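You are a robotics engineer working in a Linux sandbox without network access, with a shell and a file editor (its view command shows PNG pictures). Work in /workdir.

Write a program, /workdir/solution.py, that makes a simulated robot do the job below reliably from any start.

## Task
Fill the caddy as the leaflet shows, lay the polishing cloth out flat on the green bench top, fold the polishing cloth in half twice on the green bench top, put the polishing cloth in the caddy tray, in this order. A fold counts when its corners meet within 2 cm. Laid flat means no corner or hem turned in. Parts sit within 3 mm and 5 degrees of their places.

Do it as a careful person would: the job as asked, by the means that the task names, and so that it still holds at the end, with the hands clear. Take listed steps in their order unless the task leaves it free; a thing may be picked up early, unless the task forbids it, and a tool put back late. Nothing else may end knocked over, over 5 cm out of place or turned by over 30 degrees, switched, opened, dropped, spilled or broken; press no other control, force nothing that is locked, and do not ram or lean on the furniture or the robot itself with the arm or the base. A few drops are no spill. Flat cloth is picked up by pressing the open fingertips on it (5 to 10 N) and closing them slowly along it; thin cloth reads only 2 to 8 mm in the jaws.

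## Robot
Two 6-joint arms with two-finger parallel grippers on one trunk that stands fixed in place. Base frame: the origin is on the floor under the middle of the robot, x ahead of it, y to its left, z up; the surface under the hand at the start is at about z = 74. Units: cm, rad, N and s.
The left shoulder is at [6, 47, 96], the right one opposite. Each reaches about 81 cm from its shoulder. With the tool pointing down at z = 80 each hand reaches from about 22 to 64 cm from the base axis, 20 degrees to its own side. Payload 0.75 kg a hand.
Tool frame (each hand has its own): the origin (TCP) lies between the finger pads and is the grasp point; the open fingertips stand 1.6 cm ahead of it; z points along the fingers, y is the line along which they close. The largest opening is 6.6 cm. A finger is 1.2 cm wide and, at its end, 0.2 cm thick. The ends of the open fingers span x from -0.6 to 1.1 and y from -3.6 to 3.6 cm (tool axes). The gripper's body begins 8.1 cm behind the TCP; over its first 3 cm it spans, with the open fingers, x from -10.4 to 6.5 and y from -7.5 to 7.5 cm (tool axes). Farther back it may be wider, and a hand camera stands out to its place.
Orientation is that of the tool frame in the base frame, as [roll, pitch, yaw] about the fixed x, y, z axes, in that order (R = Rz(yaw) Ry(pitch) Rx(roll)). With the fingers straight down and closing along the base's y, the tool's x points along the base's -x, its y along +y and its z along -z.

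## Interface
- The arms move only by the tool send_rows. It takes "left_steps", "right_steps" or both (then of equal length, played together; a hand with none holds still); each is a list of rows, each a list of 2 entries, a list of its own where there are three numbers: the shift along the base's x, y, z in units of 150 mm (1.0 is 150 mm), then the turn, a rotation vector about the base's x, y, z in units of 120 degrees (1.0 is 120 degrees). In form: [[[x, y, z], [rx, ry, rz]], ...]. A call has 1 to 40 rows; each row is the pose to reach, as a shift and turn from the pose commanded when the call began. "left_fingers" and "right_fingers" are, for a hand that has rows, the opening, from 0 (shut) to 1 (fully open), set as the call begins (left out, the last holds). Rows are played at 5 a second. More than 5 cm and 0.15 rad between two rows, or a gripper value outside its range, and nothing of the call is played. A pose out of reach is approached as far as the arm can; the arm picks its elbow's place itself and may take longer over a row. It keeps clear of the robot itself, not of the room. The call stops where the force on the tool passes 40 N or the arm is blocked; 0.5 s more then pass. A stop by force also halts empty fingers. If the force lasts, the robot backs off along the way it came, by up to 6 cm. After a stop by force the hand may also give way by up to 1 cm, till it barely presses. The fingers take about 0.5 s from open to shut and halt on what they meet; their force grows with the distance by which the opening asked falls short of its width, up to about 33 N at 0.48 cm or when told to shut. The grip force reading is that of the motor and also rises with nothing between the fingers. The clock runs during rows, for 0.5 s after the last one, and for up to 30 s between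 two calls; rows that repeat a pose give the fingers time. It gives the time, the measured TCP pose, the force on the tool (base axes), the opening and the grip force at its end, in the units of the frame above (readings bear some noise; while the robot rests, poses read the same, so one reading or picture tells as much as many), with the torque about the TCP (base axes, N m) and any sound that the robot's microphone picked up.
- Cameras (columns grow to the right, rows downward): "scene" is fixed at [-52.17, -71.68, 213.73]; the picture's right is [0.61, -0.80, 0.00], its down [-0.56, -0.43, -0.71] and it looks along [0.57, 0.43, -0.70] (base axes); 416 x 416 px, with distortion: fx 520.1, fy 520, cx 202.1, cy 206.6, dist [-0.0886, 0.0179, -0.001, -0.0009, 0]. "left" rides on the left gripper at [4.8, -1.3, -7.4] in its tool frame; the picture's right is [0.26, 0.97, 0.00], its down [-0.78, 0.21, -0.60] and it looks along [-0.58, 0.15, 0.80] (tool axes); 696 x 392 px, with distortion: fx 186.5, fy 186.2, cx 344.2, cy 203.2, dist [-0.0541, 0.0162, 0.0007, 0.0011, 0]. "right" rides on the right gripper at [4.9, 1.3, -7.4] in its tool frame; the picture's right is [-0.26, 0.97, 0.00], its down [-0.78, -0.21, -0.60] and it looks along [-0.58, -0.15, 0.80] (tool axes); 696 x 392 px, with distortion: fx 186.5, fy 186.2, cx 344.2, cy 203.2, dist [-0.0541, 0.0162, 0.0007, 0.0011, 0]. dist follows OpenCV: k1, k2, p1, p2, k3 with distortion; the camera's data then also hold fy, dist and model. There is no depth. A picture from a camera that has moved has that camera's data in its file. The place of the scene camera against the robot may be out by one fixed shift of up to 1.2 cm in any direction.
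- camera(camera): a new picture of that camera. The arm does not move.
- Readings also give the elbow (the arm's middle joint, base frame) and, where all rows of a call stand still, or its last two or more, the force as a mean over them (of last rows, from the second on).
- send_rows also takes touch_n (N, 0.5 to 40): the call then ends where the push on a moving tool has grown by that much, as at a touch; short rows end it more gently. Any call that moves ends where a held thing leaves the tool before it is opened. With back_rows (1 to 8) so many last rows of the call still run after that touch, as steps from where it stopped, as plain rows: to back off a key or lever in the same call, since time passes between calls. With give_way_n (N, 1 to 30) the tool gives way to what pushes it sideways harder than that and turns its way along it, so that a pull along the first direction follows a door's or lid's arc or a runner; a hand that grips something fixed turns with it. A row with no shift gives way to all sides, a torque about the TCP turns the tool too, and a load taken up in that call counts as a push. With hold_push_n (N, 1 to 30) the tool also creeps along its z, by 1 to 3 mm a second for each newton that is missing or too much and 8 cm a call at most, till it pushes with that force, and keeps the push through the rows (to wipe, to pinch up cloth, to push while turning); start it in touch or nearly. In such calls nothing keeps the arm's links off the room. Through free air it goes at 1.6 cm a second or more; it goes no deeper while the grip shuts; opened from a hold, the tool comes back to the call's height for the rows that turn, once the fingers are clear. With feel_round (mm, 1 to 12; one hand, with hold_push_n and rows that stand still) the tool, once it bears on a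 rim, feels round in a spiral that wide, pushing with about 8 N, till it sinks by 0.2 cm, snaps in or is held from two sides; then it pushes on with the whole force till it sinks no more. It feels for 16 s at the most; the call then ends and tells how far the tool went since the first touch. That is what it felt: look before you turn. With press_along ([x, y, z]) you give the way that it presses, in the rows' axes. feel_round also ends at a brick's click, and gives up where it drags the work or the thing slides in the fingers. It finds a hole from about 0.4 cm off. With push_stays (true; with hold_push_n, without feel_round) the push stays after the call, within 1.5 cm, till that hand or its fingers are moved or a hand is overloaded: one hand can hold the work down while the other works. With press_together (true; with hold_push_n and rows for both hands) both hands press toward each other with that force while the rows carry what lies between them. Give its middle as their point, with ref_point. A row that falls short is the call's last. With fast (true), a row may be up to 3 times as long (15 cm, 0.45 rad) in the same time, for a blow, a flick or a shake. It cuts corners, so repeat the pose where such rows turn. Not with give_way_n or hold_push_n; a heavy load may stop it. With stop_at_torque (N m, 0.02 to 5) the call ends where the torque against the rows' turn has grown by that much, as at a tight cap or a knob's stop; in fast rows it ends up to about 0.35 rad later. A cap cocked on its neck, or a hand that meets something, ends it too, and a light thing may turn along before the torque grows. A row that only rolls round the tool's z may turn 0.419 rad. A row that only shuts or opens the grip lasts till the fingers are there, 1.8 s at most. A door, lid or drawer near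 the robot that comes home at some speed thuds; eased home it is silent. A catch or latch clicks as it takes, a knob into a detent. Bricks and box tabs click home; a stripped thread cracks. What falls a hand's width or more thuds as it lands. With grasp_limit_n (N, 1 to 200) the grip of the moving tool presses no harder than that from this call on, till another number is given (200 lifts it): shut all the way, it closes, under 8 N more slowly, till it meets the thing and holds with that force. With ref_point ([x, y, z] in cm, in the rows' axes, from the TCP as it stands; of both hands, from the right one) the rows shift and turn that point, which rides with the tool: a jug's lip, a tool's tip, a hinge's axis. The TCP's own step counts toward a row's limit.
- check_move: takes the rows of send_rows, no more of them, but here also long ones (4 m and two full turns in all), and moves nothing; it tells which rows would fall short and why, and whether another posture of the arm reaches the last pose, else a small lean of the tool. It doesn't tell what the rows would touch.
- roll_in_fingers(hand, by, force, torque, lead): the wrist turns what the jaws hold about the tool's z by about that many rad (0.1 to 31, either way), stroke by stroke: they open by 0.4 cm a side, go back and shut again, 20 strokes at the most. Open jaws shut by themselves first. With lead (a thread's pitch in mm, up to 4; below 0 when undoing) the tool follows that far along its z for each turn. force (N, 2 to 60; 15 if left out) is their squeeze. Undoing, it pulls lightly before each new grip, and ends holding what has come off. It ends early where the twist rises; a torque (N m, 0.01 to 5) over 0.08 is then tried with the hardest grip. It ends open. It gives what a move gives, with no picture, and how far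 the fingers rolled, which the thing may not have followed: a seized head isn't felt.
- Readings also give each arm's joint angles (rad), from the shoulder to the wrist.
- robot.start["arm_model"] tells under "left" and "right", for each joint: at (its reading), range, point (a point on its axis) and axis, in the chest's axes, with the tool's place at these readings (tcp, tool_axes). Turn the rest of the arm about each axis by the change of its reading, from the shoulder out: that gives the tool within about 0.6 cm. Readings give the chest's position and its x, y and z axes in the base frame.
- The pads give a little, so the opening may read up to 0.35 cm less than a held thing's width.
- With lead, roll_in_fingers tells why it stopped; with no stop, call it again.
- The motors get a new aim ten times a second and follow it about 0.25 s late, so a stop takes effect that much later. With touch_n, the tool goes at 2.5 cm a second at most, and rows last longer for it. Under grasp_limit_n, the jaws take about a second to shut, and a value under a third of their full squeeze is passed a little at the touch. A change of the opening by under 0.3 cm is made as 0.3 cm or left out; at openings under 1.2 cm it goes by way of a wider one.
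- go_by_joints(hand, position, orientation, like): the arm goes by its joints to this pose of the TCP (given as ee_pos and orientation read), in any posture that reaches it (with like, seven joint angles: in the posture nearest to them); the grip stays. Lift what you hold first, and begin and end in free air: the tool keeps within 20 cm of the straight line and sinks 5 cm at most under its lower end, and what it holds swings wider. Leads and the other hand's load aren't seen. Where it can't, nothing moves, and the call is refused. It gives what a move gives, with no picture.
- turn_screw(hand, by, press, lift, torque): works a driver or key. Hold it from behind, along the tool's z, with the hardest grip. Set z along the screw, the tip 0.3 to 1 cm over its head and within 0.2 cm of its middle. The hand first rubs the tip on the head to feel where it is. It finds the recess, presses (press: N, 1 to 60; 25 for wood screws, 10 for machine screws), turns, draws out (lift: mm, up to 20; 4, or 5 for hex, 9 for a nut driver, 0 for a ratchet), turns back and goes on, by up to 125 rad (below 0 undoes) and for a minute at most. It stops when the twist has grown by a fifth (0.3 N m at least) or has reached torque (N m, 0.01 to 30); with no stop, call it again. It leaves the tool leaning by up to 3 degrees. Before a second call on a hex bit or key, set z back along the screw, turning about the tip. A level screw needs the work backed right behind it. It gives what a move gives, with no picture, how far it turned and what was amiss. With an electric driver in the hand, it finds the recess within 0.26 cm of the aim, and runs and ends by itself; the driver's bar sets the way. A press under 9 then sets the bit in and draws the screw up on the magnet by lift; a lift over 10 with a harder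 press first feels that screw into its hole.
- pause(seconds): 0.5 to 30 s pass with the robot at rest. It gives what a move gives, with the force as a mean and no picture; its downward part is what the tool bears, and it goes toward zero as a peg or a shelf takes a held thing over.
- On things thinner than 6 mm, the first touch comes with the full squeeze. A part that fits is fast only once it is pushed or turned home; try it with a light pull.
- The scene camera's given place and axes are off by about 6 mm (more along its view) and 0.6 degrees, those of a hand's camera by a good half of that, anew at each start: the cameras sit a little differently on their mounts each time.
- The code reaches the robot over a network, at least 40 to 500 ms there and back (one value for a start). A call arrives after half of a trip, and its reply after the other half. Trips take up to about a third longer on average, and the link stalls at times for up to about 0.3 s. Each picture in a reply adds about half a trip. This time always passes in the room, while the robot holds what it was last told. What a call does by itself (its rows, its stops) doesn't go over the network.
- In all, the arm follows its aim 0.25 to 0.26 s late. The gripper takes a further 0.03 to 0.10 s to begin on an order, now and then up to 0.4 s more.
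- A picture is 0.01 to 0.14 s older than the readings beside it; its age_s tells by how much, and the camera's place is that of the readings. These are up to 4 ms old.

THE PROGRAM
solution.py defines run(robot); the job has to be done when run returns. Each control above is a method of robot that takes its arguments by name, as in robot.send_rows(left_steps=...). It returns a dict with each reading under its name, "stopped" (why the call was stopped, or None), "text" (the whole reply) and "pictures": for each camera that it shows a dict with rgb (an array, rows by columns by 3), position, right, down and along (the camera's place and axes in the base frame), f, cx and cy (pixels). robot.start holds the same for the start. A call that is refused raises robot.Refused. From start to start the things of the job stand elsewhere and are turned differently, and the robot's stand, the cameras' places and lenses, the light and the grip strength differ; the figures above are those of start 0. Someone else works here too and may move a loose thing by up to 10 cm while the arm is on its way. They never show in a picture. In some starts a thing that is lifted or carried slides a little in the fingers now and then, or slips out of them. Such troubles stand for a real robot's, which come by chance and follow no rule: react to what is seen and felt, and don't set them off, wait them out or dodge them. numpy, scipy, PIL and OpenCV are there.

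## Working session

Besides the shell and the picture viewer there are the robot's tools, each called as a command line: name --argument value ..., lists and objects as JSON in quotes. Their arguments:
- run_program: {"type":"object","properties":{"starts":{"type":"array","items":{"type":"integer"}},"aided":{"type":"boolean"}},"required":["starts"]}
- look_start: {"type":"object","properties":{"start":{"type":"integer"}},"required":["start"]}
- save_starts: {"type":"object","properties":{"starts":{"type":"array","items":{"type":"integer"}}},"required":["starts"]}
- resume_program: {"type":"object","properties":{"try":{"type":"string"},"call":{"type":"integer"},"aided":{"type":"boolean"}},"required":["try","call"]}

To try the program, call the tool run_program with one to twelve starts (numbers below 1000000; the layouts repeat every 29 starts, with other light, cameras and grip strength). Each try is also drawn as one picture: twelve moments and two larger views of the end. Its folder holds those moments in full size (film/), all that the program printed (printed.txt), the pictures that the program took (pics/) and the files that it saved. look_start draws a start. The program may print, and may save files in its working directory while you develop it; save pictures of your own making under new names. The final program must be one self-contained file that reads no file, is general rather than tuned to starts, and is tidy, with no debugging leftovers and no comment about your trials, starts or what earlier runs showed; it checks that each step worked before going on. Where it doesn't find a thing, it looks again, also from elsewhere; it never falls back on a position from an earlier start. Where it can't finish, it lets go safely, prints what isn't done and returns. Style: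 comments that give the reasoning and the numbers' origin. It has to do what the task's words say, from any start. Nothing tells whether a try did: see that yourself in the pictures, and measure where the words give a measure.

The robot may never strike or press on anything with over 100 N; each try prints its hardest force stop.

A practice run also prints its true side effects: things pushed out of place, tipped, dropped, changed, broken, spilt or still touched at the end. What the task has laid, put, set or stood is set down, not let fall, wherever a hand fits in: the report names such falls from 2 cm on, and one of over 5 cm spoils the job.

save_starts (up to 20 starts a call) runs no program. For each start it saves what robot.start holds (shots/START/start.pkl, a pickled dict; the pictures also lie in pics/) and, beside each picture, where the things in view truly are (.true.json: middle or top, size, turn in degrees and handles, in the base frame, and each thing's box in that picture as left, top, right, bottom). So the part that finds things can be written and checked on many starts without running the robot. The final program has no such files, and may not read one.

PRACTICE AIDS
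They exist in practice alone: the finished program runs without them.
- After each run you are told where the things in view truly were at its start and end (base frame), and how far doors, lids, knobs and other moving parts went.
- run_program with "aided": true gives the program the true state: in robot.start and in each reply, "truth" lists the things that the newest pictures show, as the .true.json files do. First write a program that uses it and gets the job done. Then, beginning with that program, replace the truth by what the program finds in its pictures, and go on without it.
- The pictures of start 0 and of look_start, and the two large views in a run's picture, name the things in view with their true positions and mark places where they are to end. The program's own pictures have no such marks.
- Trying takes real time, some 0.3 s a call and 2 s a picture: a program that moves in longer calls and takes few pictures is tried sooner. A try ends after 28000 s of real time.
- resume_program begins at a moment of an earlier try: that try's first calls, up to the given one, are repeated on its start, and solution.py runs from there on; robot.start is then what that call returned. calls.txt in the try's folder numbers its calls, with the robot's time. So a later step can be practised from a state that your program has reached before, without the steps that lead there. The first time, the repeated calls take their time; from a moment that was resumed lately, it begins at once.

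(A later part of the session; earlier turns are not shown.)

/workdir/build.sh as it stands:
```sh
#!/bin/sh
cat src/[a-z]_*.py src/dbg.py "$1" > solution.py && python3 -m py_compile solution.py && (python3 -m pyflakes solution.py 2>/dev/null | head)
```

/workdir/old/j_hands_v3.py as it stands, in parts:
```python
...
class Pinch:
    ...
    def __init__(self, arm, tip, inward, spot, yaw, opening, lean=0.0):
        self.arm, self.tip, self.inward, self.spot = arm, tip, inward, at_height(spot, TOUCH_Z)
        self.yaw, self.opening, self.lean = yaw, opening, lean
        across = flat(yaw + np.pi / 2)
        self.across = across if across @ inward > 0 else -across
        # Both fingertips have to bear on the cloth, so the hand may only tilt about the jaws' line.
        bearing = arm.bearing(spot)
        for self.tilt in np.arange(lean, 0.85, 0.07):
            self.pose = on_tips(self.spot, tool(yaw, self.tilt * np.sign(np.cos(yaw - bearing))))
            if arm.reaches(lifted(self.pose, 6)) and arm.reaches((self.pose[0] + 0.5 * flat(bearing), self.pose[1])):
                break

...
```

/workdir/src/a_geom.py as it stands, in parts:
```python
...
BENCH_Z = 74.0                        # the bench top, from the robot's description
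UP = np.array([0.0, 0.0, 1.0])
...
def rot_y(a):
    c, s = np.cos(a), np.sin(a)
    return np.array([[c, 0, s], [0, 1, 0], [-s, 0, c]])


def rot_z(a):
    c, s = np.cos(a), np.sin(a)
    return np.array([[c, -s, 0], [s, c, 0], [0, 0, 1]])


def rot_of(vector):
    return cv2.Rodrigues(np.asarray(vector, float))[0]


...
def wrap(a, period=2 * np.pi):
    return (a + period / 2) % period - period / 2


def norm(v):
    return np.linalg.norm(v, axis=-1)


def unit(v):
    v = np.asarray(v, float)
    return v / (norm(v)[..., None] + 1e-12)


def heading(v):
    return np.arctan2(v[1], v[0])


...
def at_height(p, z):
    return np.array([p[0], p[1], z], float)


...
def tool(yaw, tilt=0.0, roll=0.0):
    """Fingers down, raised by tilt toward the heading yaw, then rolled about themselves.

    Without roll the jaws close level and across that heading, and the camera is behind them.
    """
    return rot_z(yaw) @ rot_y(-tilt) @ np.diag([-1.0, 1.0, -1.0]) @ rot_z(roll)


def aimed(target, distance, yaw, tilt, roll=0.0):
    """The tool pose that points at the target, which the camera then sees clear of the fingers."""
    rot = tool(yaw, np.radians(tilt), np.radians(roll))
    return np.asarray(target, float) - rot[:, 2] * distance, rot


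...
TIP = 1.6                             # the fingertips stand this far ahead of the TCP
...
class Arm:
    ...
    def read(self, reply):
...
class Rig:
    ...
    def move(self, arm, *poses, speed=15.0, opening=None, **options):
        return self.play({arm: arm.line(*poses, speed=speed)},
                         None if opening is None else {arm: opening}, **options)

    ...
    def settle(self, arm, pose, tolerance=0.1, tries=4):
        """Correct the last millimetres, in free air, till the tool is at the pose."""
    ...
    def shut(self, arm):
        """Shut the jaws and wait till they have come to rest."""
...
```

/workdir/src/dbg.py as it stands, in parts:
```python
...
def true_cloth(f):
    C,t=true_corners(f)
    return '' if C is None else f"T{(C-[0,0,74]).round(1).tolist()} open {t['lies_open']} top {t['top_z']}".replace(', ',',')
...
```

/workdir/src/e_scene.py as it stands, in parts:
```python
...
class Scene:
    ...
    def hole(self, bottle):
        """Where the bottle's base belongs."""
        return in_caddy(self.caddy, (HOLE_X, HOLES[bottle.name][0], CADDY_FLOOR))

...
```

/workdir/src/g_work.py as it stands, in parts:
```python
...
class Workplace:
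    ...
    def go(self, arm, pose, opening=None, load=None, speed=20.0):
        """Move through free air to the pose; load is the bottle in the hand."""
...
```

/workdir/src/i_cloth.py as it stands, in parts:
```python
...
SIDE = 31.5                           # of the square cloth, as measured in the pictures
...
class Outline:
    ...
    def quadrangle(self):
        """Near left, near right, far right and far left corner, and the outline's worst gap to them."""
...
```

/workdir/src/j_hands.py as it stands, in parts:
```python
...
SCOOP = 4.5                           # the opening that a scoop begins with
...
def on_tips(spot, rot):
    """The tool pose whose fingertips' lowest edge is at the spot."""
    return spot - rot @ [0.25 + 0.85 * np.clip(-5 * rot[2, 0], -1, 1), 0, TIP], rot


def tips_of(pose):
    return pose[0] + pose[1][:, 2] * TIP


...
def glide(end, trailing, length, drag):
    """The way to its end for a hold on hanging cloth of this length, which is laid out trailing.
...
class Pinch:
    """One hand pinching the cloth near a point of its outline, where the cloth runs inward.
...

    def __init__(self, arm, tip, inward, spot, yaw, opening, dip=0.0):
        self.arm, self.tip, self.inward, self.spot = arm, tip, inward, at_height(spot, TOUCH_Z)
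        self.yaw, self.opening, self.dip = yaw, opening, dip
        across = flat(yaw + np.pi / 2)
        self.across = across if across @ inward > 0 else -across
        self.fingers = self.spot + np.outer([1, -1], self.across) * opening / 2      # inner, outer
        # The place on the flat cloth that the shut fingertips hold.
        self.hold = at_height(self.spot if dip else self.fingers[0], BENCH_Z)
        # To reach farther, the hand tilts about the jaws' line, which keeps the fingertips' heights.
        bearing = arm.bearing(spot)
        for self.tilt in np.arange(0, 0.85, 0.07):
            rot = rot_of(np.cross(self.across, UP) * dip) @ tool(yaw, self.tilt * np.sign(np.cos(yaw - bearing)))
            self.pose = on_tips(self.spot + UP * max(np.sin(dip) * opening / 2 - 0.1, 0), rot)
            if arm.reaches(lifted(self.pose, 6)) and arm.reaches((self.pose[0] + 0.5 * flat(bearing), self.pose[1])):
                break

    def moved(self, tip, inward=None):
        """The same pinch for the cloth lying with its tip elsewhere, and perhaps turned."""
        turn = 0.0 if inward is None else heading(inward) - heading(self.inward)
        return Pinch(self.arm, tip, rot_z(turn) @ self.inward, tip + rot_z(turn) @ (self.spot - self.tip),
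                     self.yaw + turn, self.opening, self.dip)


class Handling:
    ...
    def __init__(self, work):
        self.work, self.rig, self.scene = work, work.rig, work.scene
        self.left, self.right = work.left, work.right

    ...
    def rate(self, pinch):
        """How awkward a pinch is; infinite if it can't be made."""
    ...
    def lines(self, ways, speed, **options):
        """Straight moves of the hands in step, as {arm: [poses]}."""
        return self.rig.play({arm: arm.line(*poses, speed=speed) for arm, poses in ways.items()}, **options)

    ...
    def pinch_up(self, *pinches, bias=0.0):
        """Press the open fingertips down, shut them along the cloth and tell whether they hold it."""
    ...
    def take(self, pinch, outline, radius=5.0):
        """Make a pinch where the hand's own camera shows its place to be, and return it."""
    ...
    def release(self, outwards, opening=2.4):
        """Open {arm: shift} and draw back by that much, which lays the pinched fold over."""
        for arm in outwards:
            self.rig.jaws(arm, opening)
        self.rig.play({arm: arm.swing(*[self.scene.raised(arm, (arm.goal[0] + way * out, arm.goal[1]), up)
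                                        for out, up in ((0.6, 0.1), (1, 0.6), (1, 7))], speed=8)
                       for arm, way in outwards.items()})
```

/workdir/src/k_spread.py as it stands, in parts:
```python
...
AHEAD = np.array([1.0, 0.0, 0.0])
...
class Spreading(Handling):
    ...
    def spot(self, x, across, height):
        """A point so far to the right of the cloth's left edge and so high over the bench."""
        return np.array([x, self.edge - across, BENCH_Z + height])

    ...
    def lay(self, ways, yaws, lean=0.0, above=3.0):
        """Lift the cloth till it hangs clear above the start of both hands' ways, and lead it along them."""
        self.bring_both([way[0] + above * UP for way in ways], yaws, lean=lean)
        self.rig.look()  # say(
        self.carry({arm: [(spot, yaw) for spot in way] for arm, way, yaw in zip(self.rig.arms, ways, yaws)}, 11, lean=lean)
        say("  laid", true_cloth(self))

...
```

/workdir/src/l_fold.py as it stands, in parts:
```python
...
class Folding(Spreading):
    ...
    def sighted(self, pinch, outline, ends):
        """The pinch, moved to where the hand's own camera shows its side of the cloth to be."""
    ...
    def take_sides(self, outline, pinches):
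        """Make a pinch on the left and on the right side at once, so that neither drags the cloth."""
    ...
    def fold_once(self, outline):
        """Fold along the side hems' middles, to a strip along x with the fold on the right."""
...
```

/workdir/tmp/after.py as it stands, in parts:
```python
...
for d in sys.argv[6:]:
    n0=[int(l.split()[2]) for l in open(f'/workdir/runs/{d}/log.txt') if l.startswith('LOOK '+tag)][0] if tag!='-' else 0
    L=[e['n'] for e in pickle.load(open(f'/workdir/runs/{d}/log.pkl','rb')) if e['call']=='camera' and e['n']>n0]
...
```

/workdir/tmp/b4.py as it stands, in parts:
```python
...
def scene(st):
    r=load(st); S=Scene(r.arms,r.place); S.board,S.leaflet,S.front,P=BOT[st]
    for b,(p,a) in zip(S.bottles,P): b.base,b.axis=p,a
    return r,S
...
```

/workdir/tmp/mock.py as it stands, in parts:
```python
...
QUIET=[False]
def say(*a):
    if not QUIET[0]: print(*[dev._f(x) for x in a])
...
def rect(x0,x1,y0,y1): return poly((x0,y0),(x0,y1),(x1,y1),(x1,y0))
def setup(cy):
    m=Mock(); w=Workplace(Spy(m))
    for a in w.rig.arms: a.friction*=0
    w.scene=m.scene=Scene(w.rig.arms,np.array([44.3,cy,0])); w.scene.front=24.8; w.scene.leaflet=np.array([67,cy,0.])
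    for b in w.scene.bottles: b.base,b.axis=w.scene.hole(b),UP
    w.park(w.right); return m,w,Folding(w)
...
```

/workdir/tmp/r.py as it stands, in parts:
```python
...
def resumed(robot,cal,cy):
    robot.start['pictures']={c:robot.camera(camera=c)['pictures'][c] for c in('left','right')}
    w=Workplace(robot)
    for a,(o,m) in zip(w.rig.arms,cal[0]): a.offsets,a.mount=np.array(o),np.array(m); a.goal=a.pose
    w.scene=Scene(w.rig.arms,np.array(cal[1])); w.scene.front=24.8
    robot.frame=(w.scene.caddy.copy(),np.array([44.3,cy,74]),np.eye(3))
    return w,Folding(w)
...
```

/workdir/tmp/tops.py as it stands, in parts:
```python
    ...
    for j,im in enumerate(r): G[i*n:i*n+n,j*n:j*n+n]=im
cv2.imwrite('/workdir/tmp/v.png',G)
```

```bash
cd /workdir; cat > tmp/e19.py <<'E'
CAL=[[([-0.00255, -0.00234, 0.00928, -0.03808, 0.01309, 0.04958], [-0.08832, 0.22305, -0.02794, -0.00614, -0.00121, -0.00085]), ([0.01649, -0.00275, -0.00483, -0.01813, -0.0139, 0.0219], [0.21473, 0.11439, 0.1387, 0.00138, 0.00067, 0.0002])], [44.1882, 19.6898, 0.0124]]
def fold_y(F,O,x=31.0):
    corners=O.quadrangle()[0]
    middles=[far+unit(near-far)*SIDE/2 for near,far in (corners[[0,3]],corners[[1,2]])]
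    line=unit(middles[1]-middles[0])
    left,right=F.take_sides(O,[Pinch(arm,m,line*arm.side,m+line*arm.side*1.4,heading(line),SCOOP) for arm,m in zip(F.rig.arms,middles)])
    length=(SIDE-SCOOP)/2; span=norm(right.spot-left.spot)+.3; y=min(F.edge+1,1.5)-1.4
    ends=[np.array([x,y-a,BENCH_Z]) for a in(0,span)]
    F.lay([glide(e,AHEAD,length,3)+[e+.9*UP] for e in ends],(-np.pi/2,)*2)
    F.release({arm:-2.5*AHEAD for arm in F.rig.arms}); F.near=(ends[0]+ends[1])/2+4*AHEAD
def scoop_at(F,arm,O,place,inward,dip,out=.6,opening=4.5,yaw=None):
    line=np.cross(UP,inward); ab=O.points[np.abs((O.points-place)@line)<1]; edge=place+inward*((ab-place)@inward).min()
    ps=[Pinch(arm,edge,inward,edge+inward*(np.cos(dip)*opening/2-out),heading(inward)+s*np.pi/2,opening,dip) for s in(1,-1)]
    p=min(ps,key=F.rate) if yaw is None else min(ps,key=lambda p:abs(wrap(p.yaw-yaw)))
    say('scoop',p.spot,np.degrees([p.yaw,p.tilt]),F.rate(p))
    return F.take(p,O,10.0)
def leaning(p,spot,dip,turn=0):
    return on_tips(spot,rot_z(turn)@rot_of(np.cross(p.across,UP)*(dip-p.dip))@p.pose[1])
def flip(F,O,V):
    R,L=F.right,F.left; C=O.quadrangle()[0]; a,b=[C[i]+(C[j]-C[i])*V['at'] for i,j in((0,3),(1,2))]; way=unit(b-a)
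    p=scoop_at(F,R,O,a,way,V['dip'],yaw=0); b=b+(p.tip-a)@np.diag([1,0,0]); Dd=(b-p.tip)@way-2*1.65-.3
    pose=lambda d,h,l:leaning(p,p.hold+way*(d if d<15 else Dd-(28-d))+UP*h,l)
    for k,seg in enumerate(V['path']):
        F.rig.move(R,*[pose(*s) for s in seg],speed=V.get('speed',9),hold=1); say('seg',k,R.width,true_cloth(F))
        if V.get('pics'):
            F.rig.look(R)
            if k: F.work.go(L,aimed([35,-14,77],32,-1.3,62),opening=0); F.rig.look(L)
    d,h,l=V['path'][-1][-1]
    F.rig.move(R,pose(d+.3,h,l),opening=2.4,speed=6,hold=2); say('open',true_cloth(F))
    F.rig.move(R,pose(d+3,h+1,l),pose(d+4,h+8,l),speed=7); F.rig.look(R); F.near=(a+3*b)/4
LOW=dict(at=.5,dip=.1,pics=1,path=[[(1.5,2.8,-.2),(5,3.8,-.6)],[(12,4,-.75)],[(20,3.5,-.75)],[(26,2.2,-.75),(28,1.0,-.75)]])
def main(robot):
    w,F=resumed(robot,CAL,19); seat(w); F.near=F.spot(43,15,0)
    experiment(w,F)
def seat(w):
    for b in w.scene.bottles: b.base,b.axis,b.seated=w.scene.hole(b),UP,True
E
cat > tmp/y.py <<'E'
def experiment(w,F):
    O=F.look('flat'); fold_y(F,O); O=F.look('fold1'); flip(F,O,LOW); O=F.look('fold2')
E
cat > tmp/mock7.py <<'E'
from mock import *
import mock,dev
QUIET[0]='-v' not in sys.argv
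for f in('r','e19','y'): exec(open(f'/workdir/tmp/{f}.py').read(),dev.__dict__)
m,w,F=setup(19); polys=eval(sys.argv[1]); lk=F.look
def look(tag):
    m.poly=rect(*polys.pop(0)) if polys else m.poly; print('--',tag,round(m.t)); return lk(tag)
F.look=look; dev.experiment(w,F)
E
cd tmp; python3 mock7.py "[(28.6,60,3.6,-27.8),(27.3,43,1.5,-30),(27.3,43,-14,-30)]" -v 2>&1 | cut -c1-160
```

```text
-- flat 4
LOOK flat 8 15.9 3 1.01 [31.45, 31.41, 31.47, 31.52] 0.3 T[[28.6,3.6,0.1],[28.6,-27.8,0.1],[60.0,-27.8,0.1],[60.0,3.6,0.1]] open 1 top 74
  sighted right 10 [0.0, 0.0] [-0.2, 0.0] 0.0 [0.9800000190734863, 0.9700000286102295] [44.31, -26.4, 74.2] 0.0
  sighted left 12 [0.0, 0.0] [-0.2, 0.0] 0.2 [0.9700000286102295, 0.9300000071525574] [44.3, 2.27, 74.2] 8.02
   level [0.0, 0.0]
   level [0.0, 0.0]
  pressed [[[-0.0, 0.0, -0.15], np.int64(9)], [[0.0, 0.0, -0.15], np.int64(9)]]
  shut [[[-0.0, 0.0, -0.15], 0.2, 20], [[0.0, -0.0, -0.15], 0.2, 20]]
  up [0.2, 0.2] 35.4 T[[28.6,3.6,0.1],[28.6,-27.8,0.1],[60.0,-27.8,0.1],[60.0,3.6,0.1]] open 1 top 74
  hang 39.3 [-90.0, -90.0] 28.77 T[[28.6,3.6,0.1],[28.6,-27.8,0.1],[60.0,-27.8,0.1],[60.0,3.6,0.1]] open 1 top 74
  laid T[[28.6,3.6,0.1],[28.6,-27.8,0.1],[60.0,-27.8,0.1],[60.0,3.6,0.1]] open 1 top 74
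-- fold1 48
LOOK fold1 26 59.3 1 0.52 [15.74, 31.61, 15.99, 31.63] 0.31 T[[27.3,1.5,0.1],[27.3,-30.0,0.1],[43.0,-30.0,0.1],[43.0,1.5,0.1]] open 1 top 74
scoop [35.12, -0.04, 74.2] [0.17, 0.0] 0.18
  hover right 28 [0.2, -0.2] 0.949999988079071 yaw [0.0, 0.0, -0.0] c3 [-7.7, -0.1]
  pressed [[[-0.0, -0.0, -0.15], np.int64(9)]]
  shut [[[-0.0, -0.0, -0.15], 0.2, 20]]
  up [0.2] 71.3 T[[27.3,1.5,0.1],[27.3,-30.0,0.1],[43.0,-30.0,0.1],[43.0,1.5,0.1]] open 1 top 74
seg 0 0.2 T[[27.3,1.5,0.1],[27.3,-30.0,0.1],[43.0,-30.0,0.1],[43.0,1.5,0.1]] open 1 top 74
seg 1 0.2 T[[27.3,1.5,0.1],[27.3,-30.0,0.1],[43.0,-30.0,0.1],[43.0,1.5,0.1]] open 1 top 74
seg 2 0.2 T[[27.3,1.5,0.1],[27.3,-30.0,0.1],[43.0,-30.0,0.1],[43.0,1.5,0.1]] open 1 top 74
seg 3 0.2 T[[27.3,1.5,0.1],[27.3,-30.0,0.1],[43.0,-30.0,0.1],[43.0,1.5,0.1]] open 1 top 74
open T[[27.3,1.5,0.1],[27.3,-30.0,0.1],[43.0,-30.0,0.1],[43.0,1.5,0.1]] open 1 top 74
-- fold2 92
LOOK fold2 54 101.4 1 0.27 [15.88, 16.15, 15.93, 16.38] 0.23 T[[27.3,-14.0,0.1],[27.3,-30.0,0.1],[43.0,-30.0,0.1],[43.0,-14.0,0.1]] open 1 top 74
```

```bash
cd /workdir; cat > b2.sh <<'E'
#!/bin/sh
cat tmp/r.py tmp/e19.py tmp/y.py > tmp/e.py; ./build.sh tmp/e.py
E
chmod +x b2.sh; ./b2.sh
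```

```text
(no output)
```

resume_program --try "026_start482" --call 117 --aided true

```text
start 482: the program ran to its end; ended at 395 s after 59 calls; force stops 0; side effects: none; picture: runs/027_start482/film.png
truly, at the start (base frame, cm): lemon oil bottle middle [50.4, 42.7, 79.9], turned 168.0 degrees; paste wax jar middle [51.6, 35.4, 78.2], turned -148.0 degrees; nut lubricant stick middle [36.6, 48.6, 75.0], turned -3.0 degrees; lacquer gloss bottle middle [57.1, 50.9, 75.6], turned 176.0 degrees; string cleaner bottle middle [66.1, 36.6, 76.6], turned 118.0 degrees; polishing cloth middle [43.0, -33.9, 76.1], its own corners [[38.2, -29.5, 74.1], [34.2, -37.4, 74.4], [49.4, -34.6, 74.1], [48.4, -23.7, 74.1]], 21% lying open; green bench top top [64.8, -1.5, 74.0], turned 90.0 degrees; caddy tray top [40.3, 19.0, 74.6], turned -90.0 degrees; care caddy middle [44.3, 19.0, 75.6], turned -90.0 degrees; brown work board middle [45.9, 38.4, 74.6], turned -94.0 degrees; caddy leaflet middle [78.0, 25.5, 87.3], turned -92.0 degrees
truly, at the end (base frame, cm): lemon oil bottle middle [50.4, 42.7, 79.9], turned 168.0 degrees; paste wax jar middle [51.6, 35.4, 78.2], turned -148.0 degrees; nut lubricant stick middle [36.6, 48.6, 75.0], turned -3.0 degrees; lacquer gloss bottle middle [57.1, 50.9, 75.6], turned 176.0 degrees; string cleaner bottle middle [66.1, 36.6, 76.6], turned 118.0 degrees; polishing cloth middle [37.4, -23.7, 74.8], its own corners [[46.4, -28.1, 74.2], [43.8, -33.2, 75.1], [43.0, -30.1, 75.3], [44.2, -30.8, 74.5]], 26% lying open; green bench top top [64.8, -1.5, 74.0], turned 90.0 degrees; caddy tray top [40.3, 19.0, 74.6], turned -90.0 degrees; brown work board middle [45.9, 38.4, 74.6], turned -94.0 degrees
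```

```bash
cd /workdir; cut -c1-200 runs/027_start482/log.txt; ls runs/027_start482/pics | head -40; grep camera runs/027_start482/calls.txt | tail -22 | tr '\n' ';'
```

```text
LOOK flat 9 297.3 3 1.0 [31.63, 31.39, 31.64, 30.92] 0.46 T[[60.4,-27.2,0.1],[59.8,3.6,0.3],[28.6,3.6,0.1],[28.8,-27.9,0.1]] open 0.98 top 75.0
  sighted right 11 [0.4, -0.4] [0.6, -0.2] -0.21 [0.9200000166893005, 0.9399999976158142] [44.18, -26.46, 74.2] 0.0
  sighted left 13 [0.4, 0.2] [0.8, -0.2] 0.0 [0.9399999976158142, 0.949999988079071] [43.83, 1.89, 74.2] 8.02
   level [-0.2, 0.25]
   level [-0.18, 0.25]
  pressed [[[-0.05, 0.07, 0.1], 12.7], [[-0.05, -0.01, 0.16], 10.7]]
  shut [[[-0.21, -0.15, 0.12], 0.85, 3.5], [[-0.13, 0.11, 0.16], 0.3, 7.5]]
  up [0.26, 0.26] 325.2 T[[58.6,-27.6,0.1],[58.2,3.7,0.3],[30.3,3.4,0.1],[30.7,-28.1,0.1]] open 0.89 top 76.7
  hang 329.2 [-90.0, -90.0] 28.85 T[[47.8,-29.2,2.0],[48.2,1.8,2.2],[48.1,1.8,2.0],[47.6,-29.5,2.3]] open 0.06 top 91.9
  laid T[[45.2,-28.4,0.6],[44.4,2.4,0.5],[43.8,2.5,0.3],[44.2,-28.9,0.7]] open 0.47 top 76.9
LOOK fold1 30 349.8 1 0.5 [15.58, 31.8, 15.41, 31.44] 0.5 T[[45.2,-28.6,0.6],[44.3,2.2,0.5],[43.6,2.4,0.3],[44.1,-29.1,0.7]] open 0.52 top 75.5
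scoop [35.93, 0.48, 74.2] [2.18, 0.0] 0.18
  hover right 32 [0.2, -0.2] 0.8700000047683716 yaw [2.0, 0.0, -0.0] c2 [-7.5, -0.5]
  pressed [[[0.01, 0.01, 0.14], 11.1]]
  shut [[[-0.1, 0.36, 0.34], 0.63, 19.7]]
  up [0.26] 363.4 T[[46.3,-26.0,0.1],[41.2,4.3,0.1],[42.4,2.6,0.1],[43.8,-28.7,0.6]] open 0.47 top 76.6
seg 0 0.26 T[[46.3,-26.0,0.1],[38.2,-0.4,3.4],[40.6,0.4,3.1],[43.8,-28.7,0.6]] open 0.42 top 79.4
seg 1 0.26 T[[46.3,-26.0,0.1],[40.2,-7.7,4.0],[43.0,-9.1,4.4],[43.8,-28.7,0.6]] open 0.35 top 80.1
seg 2 0.26 T[[46.3,-26.0,0.1],[41.3,-15.2,4.7],[43.3,-17.4,4.1],[43.8,-28.7,0.6]] open 0.29 top 79.8
seg 3 0.26 T[[46.3,-26.3,0.3],[43.1,-25.8,4.3],[43.0,-27.5,2.1],[43.9,-28.8,0.6]] open 0.25 top 78.3
open T[[46.4,-26.3,0.3],[43.3,-31.2,1.1],[42.8,-28.0,1.4],[43.9,-28.8,0.6]] open 0.26 top 78.2
LOOK fold2 59 395.0 1 0.25 [15.81, 13.66, 15.72, 18.65] 1.7 T[[46.9,-27.4,0.2],[44.3,-32.5,1.1],[43.5,-29.4,1.3],[44.7,-30.1,0.5]] open 0.26 top 78.1
147_right.json
147_right.png
148_left.json
148_left.png
149_right.json
149_right.png
152_right.json
152_right.png
155_right.json
155_right.png
157_right.json
157_right.png
159_right.json
159_right.png
161_left.json
161_left.png
173_scene.json
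173_scene.png
181_right.json
181_right.png
183_right.json
183_right.png
190_right.json
190_right.png
192_right.json
192_right.png
195_right.json
195_right.png
197_left.json
197_left.png
199_right.json
199_right.png
201_left.json
201_left.png
203_right.json
203_right.png
205_left.json
205_left.png
208_right.json
208_right.png
115 283.6 s camera;117 286.8 s camera;118 287.1 s camera;119 287.3 s camera;122 291.5 s camera;124 294.2 s camera;126 297.4 s camera;128 303.6 s camera;130 308.9 s camera;140 329.3 s camera;147 349.9 s camera;149 353.7 s camera;156 363.5 s camera;158 366.2 s camera;160 368.4 s camera;162 373.9 s camera;164 376.2 s camera;166 377.9 s camera;168 380.4 s camera;170 382.1 s camera;173 386.1 s camera;176 395.2 s camera;
```

```bash
cd /workdir; cat > tmp/last.py <<'E'
import sys,glob,cv2,numpy as np
# last.py run first cols scale [crop] : pictures of a run from the first-th own picture on (negative = from the end)
d='/workdir/runs/'+sys.argv[1]; F=sorted(glob.glob(d+'/pics/*.png')); F=eval(f'F[{sys.argv[2]}]'); c=int(sys.argv[3]); sc=float(sys.argv[4])
x0,y0,x1,y1=map(int,sys.argv[5].split(',')) if len(sys.argv)>5 else (0,0,696,392)
ims=[]
for f in F:
    im=cv2.imread(f); im=cv2.resize(im,(x1-x0,y1-y0)) if 'scene' in f else im[y0:y1,x0:x1]; im=cv2.resize(im,None,fx=sc,fy=sc,interpolation=cv2.INTER_CUBIC); cv2.putText(im,f.split('/')[-1][:-4],(3,14),0,.5,(255,255,255)); ims.append(im)
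ims+=[0*ims[0]]*(-len(ims)%c); cv2.imwrite('/workdir/tmp/v.png',np.vstack([np.hstack(ims[i:i+c]) for i in range(0,len(ims),c)]))
E
python3 tmp/last.py 027_start482 -12: 3 1.2 100,0,600,340
```

```text
(no output)
```

View /workdir/tmp/v.png

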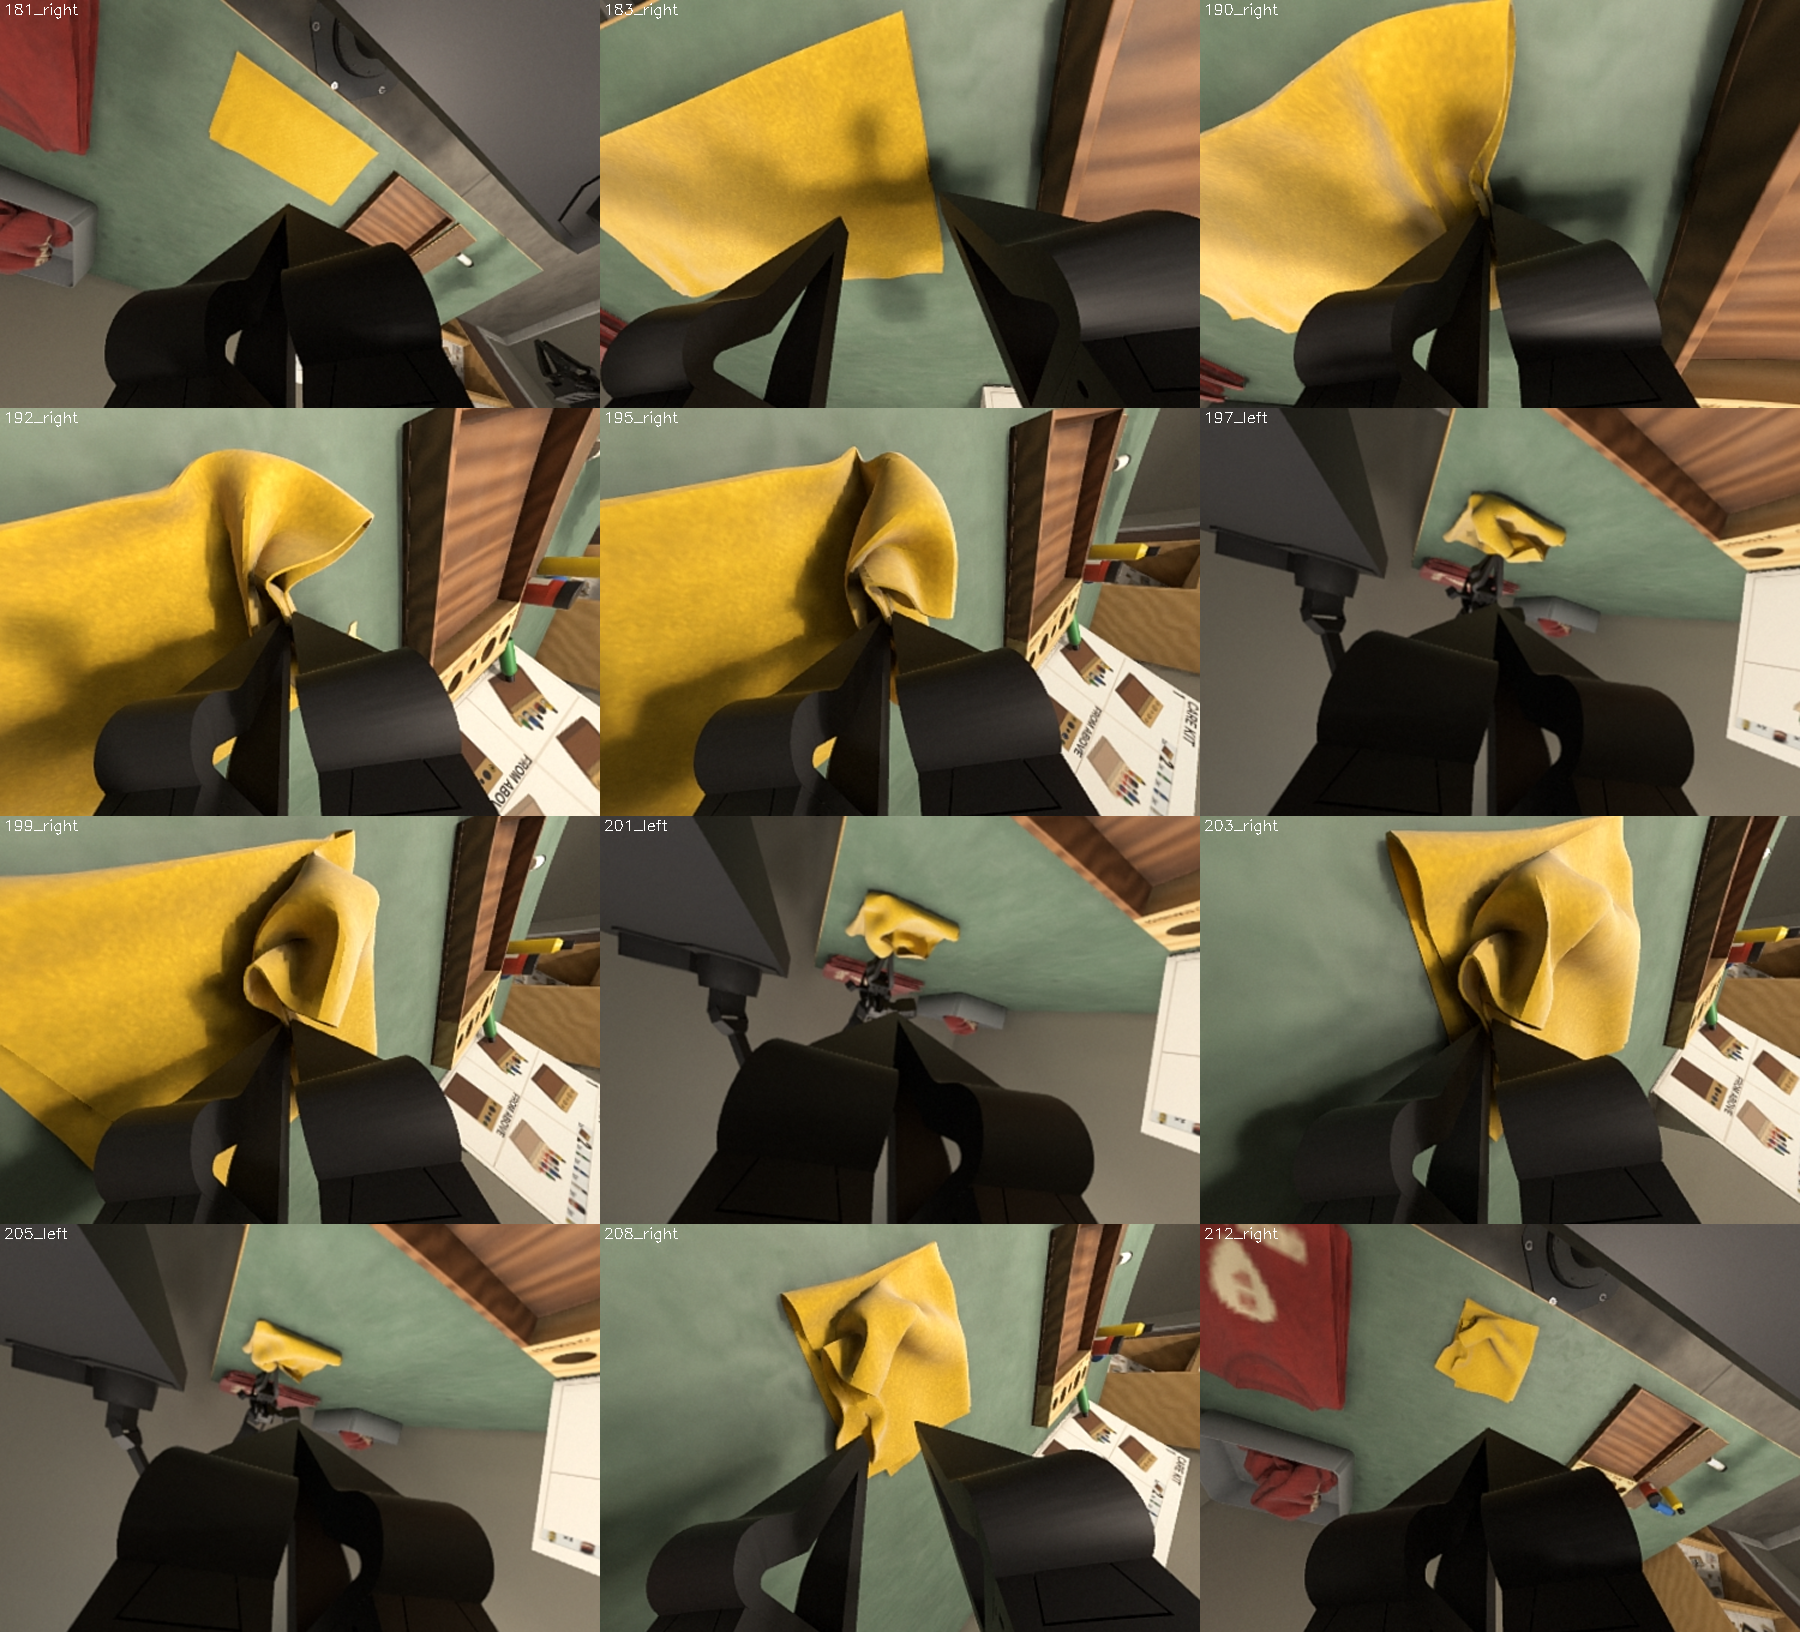

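```bash
cd /workdir
for r in 019 020; do cut -c1-170 runs/${r}_*/log.txt; done; grep -n VARIANTS tmp/e14.py | tail -1 | cut -c1-250
```

```text
VARIANT {'off': 6, 'w': 6.5, 'steps': 1, 'w2': 5, 'steps2': 4, 'scoop': 1, 'dip': 0.1}
LOOK strip 7 312.2 2 0.5 [31.83, 15.36, 31.78, 15.6] 0.57 
  sighted right 9 [-0.6, 0.0] [0.2, -0.2] -0.2 [0.7599999904632568, 0.8899999856948853] [43.79, -7.37, 74.2] 0.0
before T[[28.4,2.2,0.1],[28.2,1.7,0.1],[59.6,1.3,0.1],[59.2,0.9,1.2]] open 0.52 top 75.4
  pressed [0.19, 0.12, 0.11] 10.6
   step 0.32 11.6 [0.31, 0.42, 0.12] 329.0
  shut T[[30.7,1.2,0.2],[30.1,0.6,0.1],[59.0,0.3,0.1],[57.3,-0.5,1.2]] open 0.43 top 77.1
  up 0.32 11.5 T[[30.9,1.2,0.2],[30.2,0.5,0.1],[58.6,0.3,0.1],[56.8,-0.4,1.2]] open 0.43 top 78.1
hang T[[33.9,0.4,0.2],[33.2,-0.2,0.1],[55.5,0.2,0.1],[53.7,-0.6,1.2]] open 0.34 top 83.8
hang T[[47.1,-1.2,2.2],[47.2,-2.4,0.9],[49.8,-0.9,1.1],[50.7,-2.0,3.0]] open 0.09 top 92.8
laid T[[45.1,-0.6,0.1],[47.7,-3.2,0.1],[47.7,-0.8,0.4],[45.7,-0.8,1.4]] open 0.25 top 78.1
LOOK fold2 28 361.5 1 0.27 [17.53, 15.93, 16.15, 16.11] 1.28 T[[45.1,-0.6,0.1],[47.7,-3.1,0.1],[47.4,-1.0,0.4],[45.3,-0.9,1.4]] open 0.28 top 76.8
hover [0.0, -0.8, 0.0] 0.8500000238418579
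  pressed [-0.02, 0.06, -0.13] 11.0
   step 3.78 1.8 [-0.33, -0.03, -0.19] 379.4
   step 2.46 0.2 [0.33, -0.33, -0.23] 380.7
   step 1.12 0.0 [0.95, -0.47, -0.19] 382.0
   step 0.32 32.9 [1.36, -0.68, -0.16] 383.8
  shut T[[45.0,-0.5,0.1],[47.6,-3.1,0.1],[47.1,-0.9,0.3],[44.6,-0.9,1.4]] open 0.25 top 77.1
  up 0.29 33.2 T[[45.1,-0.5,0.1],[47.9,-3.1,0.1],[47.4,-1.0,0.3],[45.0,-0.9,1.4]] open 0.24 top 78.0
over T[[45.6,24.6,6.8],[49.0,23.6,5.0],[49.2,24.4,5.1],[49.6,24.9,7.9]] open 0.1 top 97.1
placed T[[41.7,22.4,1.1],[49.0,24.8,0.7],[48.5,26.4,0.7],[48.8,25.5,2.1]] open 0.21 top 78.7
END 50 414.2 T[[41.7,22.4,1.1],[49.0,24.8,0.7],[48.6,26.6,0.7],[48.9,25.6,2.1]] open 0.23 top 78.1
VARIANT {'off': 6, 'w': 6.5, 'steps': 7, 'w2': 5, 'steps2': 1, 'scoop': 0, 'dip': 0.1}
LOOK strip 7 312.2 2 0.5 [31.84, 15.31, 31.79, 15.62] 0.57 
  sighted right 9 [-0.6, 0.2] [0.2, -0.2] -0.21 [0.800000011920929, 0.8999999761581421] [43.8, -7.34, 74.2] 0.0
before T[[28.4,2.2,0.1],[28.2,1.7,0.1],[59.6,1.3,0.1],[59.2,0.9,1.2]] open 0.52 top 75.4
  pressed [-0.15, -0.04, 0.13] 9.0
   step 5.41 1.7 [-0.07, -0.02, 0.12] 324.4
   step 4.48 2.5 [0.0, -0.0, 0.1] 326.4
   step 3.55 1.4 [-0.03, 0.04, 0.11] 328.4
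   step 2.85 0.0 [0.04, 0.04, 0.11] 330.4
   step 1.7 2.6 [0.06, 0.07, 0.1] 332.2
   step 1.06 8.7 [-0.01, 0.12, 0.1] 333.7
   step 0.32 28.4 [-0.15, 0.17, 0.09] 335.4
  shut T[[31.1,1.8,0.2],[30.5,1.1,0.1],[59.1,0.7,0.1],[57.6,0.3,1.2]] open 0.43 top 78.2
  up 0.29 32.6 T[[31.3,1.8,0.2],[30.7,1.1,0.1],[59.1,0.7,0.1],[57.3,0.4,1.2]] open 0.43 top 79.0
hang T[[35.0,1.9,0.3],[34.3,1.2,0.1],[56.9,0.6,0.1],[55.0,0.4,1.2]] open 0.36 top 83.0
hang T[[48.2,0.5,3.6],[49.1,0.6,3.1],[49.7,0.5,0.1],[50.5,1.2,2.9]] open 0.09 top 91.9
laid T[[43.0,-1.6,0.1],[45.7,-1.1,0.1],[46.6,0.1,0.1],[45.7,0.2,1.9]] open 0.25 top 77.4
LOOK fold2 34 367.9 1 0.26 [15.89, 15.07, 17.48, 15.79] 1.93 T[[42.8,-1.5,0.1],[45.5,-1.0,0.1],[46.6,0.1,0.1],[45.2,0.2,1.8]] open 0.27 top 76.9
hover [0.0, -0.4, 0.0] 0.8799999952316284
  pressed [-0.04, -0.1, -0.15] 9.9
   step 0.29 33.0 [-0.28, -0.31, -0.16] 385.4
  shut T[[41.9,-1.3,0.1],[44.6,-0.9,0.1],[47.6,-0.0,0.1],[44.6,0.1,1.2]] open 0.26 top 76.6
  up 0.29 33.2 T[[41.9,-1.3,0.1],[44.7,-0.9,0.1],[47.7,-0.0,0.1],[44.7,0.1,1.2]] open 0.26 top 78.4
over T[[48.1,27.6,8.1],[48.6,27.8,8.0],[49.6,28.1,4.7],[49.9,28.4,7.9]] open 0.1 top 96.4
placed T[[47.8,28.0,0.9],[48.2,28.3,0.7],[45.8,26.7,0.7],[50.0,27.9,1.8]] open 0.23 top 78.3
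END 53 415.8 T[[47.8,28.0,0.8],[48.2,28.3,0.7],[45.8,26.7,0.7],[50.1,27.9,1.8]] open 0.23 top 78.4
26:VARIANTS={19:dict(off=6,w=6.5,steps=1,w2=5,steps2=4,scoop=1,dip=.1),20:dict(off=6,w=6.5,steps=7,w2=5,steps2=1,scoop=0,dip=.1)}
```

```bash
cd /workdir; python3 - <<'E'
import re
s=open('src/j_hands.py').read()
s=s.replace("def __init__(self, arm, tip, inward, spot, yaw, opening, dip=0.0):","def __init__(self, arm, tip, inward, spot, yaw, opening, dip=0.0, lean=0.0):")
s=s.replace("self.yaw, self.opening, self.dip = yaw, opening, dip","self.yaw, self.opening, self.dip, self.lean = yaw, opening, dip, lean")
s=s.replace("for self.tilt in np.arange(0, 0.85, 0.07):","for self.tilt in np.arange(lean, 0.85, 0.07):")
s=s.replace("self.yaw + turn, self.opening, self.dip)","self.yaw + turn, self.opening, self.dip, self.lean)")
open('src/j_hands.py','w').write(s)
E
cat >> tmp/e19.py <<'E'
def hand(spot,side,tilt,lean,turn=0):
    """jaws closing along x (turned), body outward by tilt, fingers toward +x by lean"""
    rot=rot_z(turn)@rot_y(-lean)@tool(-side*np.pi/2,tilt); return spot-rot[:,2]*TIP,rot
def ridge(F,O,V):
    R,L=F.right,F.left; C=O.quadrangle()[0]; hem,sp=(C[0]+C[3])/2,(C[1]+C[2])/2; line=unit(C[2:].sum(0)-C[:2].sum(0)); inw=np.cross(UP,line); turn=heading(line)
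    p=F.sighted(Pinch(R,sp,inw,sp+inw*V['inset'],heading(inw),V['w'],lean=V['tr']),O,C[[1,2]])
    F.pinch_up(p); F.rig.look(R)
    W=(hem-sp)@inw; hem=p.tip+inw*W; h=V['h']; l=W-V['inset']-.8; top=p.spot+inw*(.8+l-np.sqrt(l*l-h*h)+V.get('slack',0))+UP*h
    F.rig.move(R,hand(top,-1,V['tr'],0,turn),speed=7,hold=2); say('raised',R.width,true_cloth(F)); F.rig.look(R)
    if V.get('pics'): w=F.work; w.go(L,aimed(hem+UP*1,17,heading(-inw),60),opening=6.6); F.rig.look(L)
    at=at_height(hem-inw*V['in'],BENCH_Z+V['z'])
    F.work.go(L,hand(at+UP*4+inw*3,1,V['tl'],0,turn),opening=V['w2']); F.rig.look(L)
    F.rig.move(L,hand(at,1,V['tl'],0,turn),speed=7,hold=1); F.rig.settle(L,hand(at,1,V['tl'],0,turn),.15,2); F.rig.shut(L); say('left',L.width,true_cloth(F)); F.rig.look(L)
    span=norm(tips_of(R.pose)-tips_of(L.pose)); say('span',span)
    length=SIDE/2-V['w']/2; y=min(F.edge-1,.5)-V['in']
    ends={a:np.array([V['x'],y-d,BENCH_Z]) for a,d in((L,0),(R,span))}; T={L:V['tl'],R:V['tr']}
    ways={a:glide(e,AHEAD,length,V['drag'])+[e+1.0*UP] for a,e in ends.items()}
    mid=at_height(tips_of(L.pose),BENCH_Z+h)
    F.lines({a:[hand(mid-inw*span*(a is R),a.side,T[a],.1,turn),hand(ways[a][0]+UP*3,a.side,T[a],V['lean'])] for a in ends},9,hold=5); say('hang',L.width,R.width,true_cloth(F)); F.rig.look(L)
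    F.lines({a:[hand(s,a.side,T[a],V['lean']) for s in ways[a]] for a in ends},9,hold=1); say('laid',true_cloth(F)); F.rig.look(L)
    F.release({a:-2.2*AHEAD for a in ends},2.0); F.near=ends[L]+[6,-4,0]
RIDGE={'inset':.6,'w':4.5,'tr':.6,'tl':.6,'h':7,'in':3.5,'z':.6,'w2':5.5,'x':33,'drag':5,'lean':.4,'pics':1}
E
cat > tmp/y.py <<'E'
def experiment(w,F):
    O=F.look('flat'); F.fold_once(O); O=F.look('fold1'); ridge(F,O,RIDGE); O=F.look('fold2')
E
cd tmp; python3 mock7.py "[(28.6,60,3.6,-27.8),(26.3,57.8,.8,-14.6),(29,45,0,-15.5)]" 2>&1 | cut -c1-160
```

```text
-- flat 4
-- fold1 51
  MOCK gap left 0.4 [42.13 -1.75 75.92]
  MOCK gap left 0.4 [42.13 -1.75 75.92]
  MOCK gap left 0.4 [42.13 -1.75 75.92]
  MOCK limit right 0 [ 0.73  0.38  2.25  2.23  0.27 -3.14]
  MOCK jump right -6.1 [ 0.73  0.38  2.25  2.23  0.27 -3.14] [0.75 0.41 2.28 2.43 0.3  2.96] [ 35.91 -14.83  80.36]
  MOCK jump left -1.0 [ 1.06  0.69  1.74 -0.41  0.01 -0.22] [ 1.08  0.7   1.75  0.63 -0.02 -1.26] [33.63 -2.1  77.6 ]
  MOCK gap left 0.3 [32.49 -2.1  76.22]
  MOCK gap left 0.3 [32.49 -2.1  76.22]
  MOCK gap left 0.3 [32.37 -2.1  76.23]
  MOCK gap right -3.3 [ 28.41 -19.93  72.65]
  MOCK gap right 1.0 [ 32.4  -20.82  73.63]
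-- fold2 114
```

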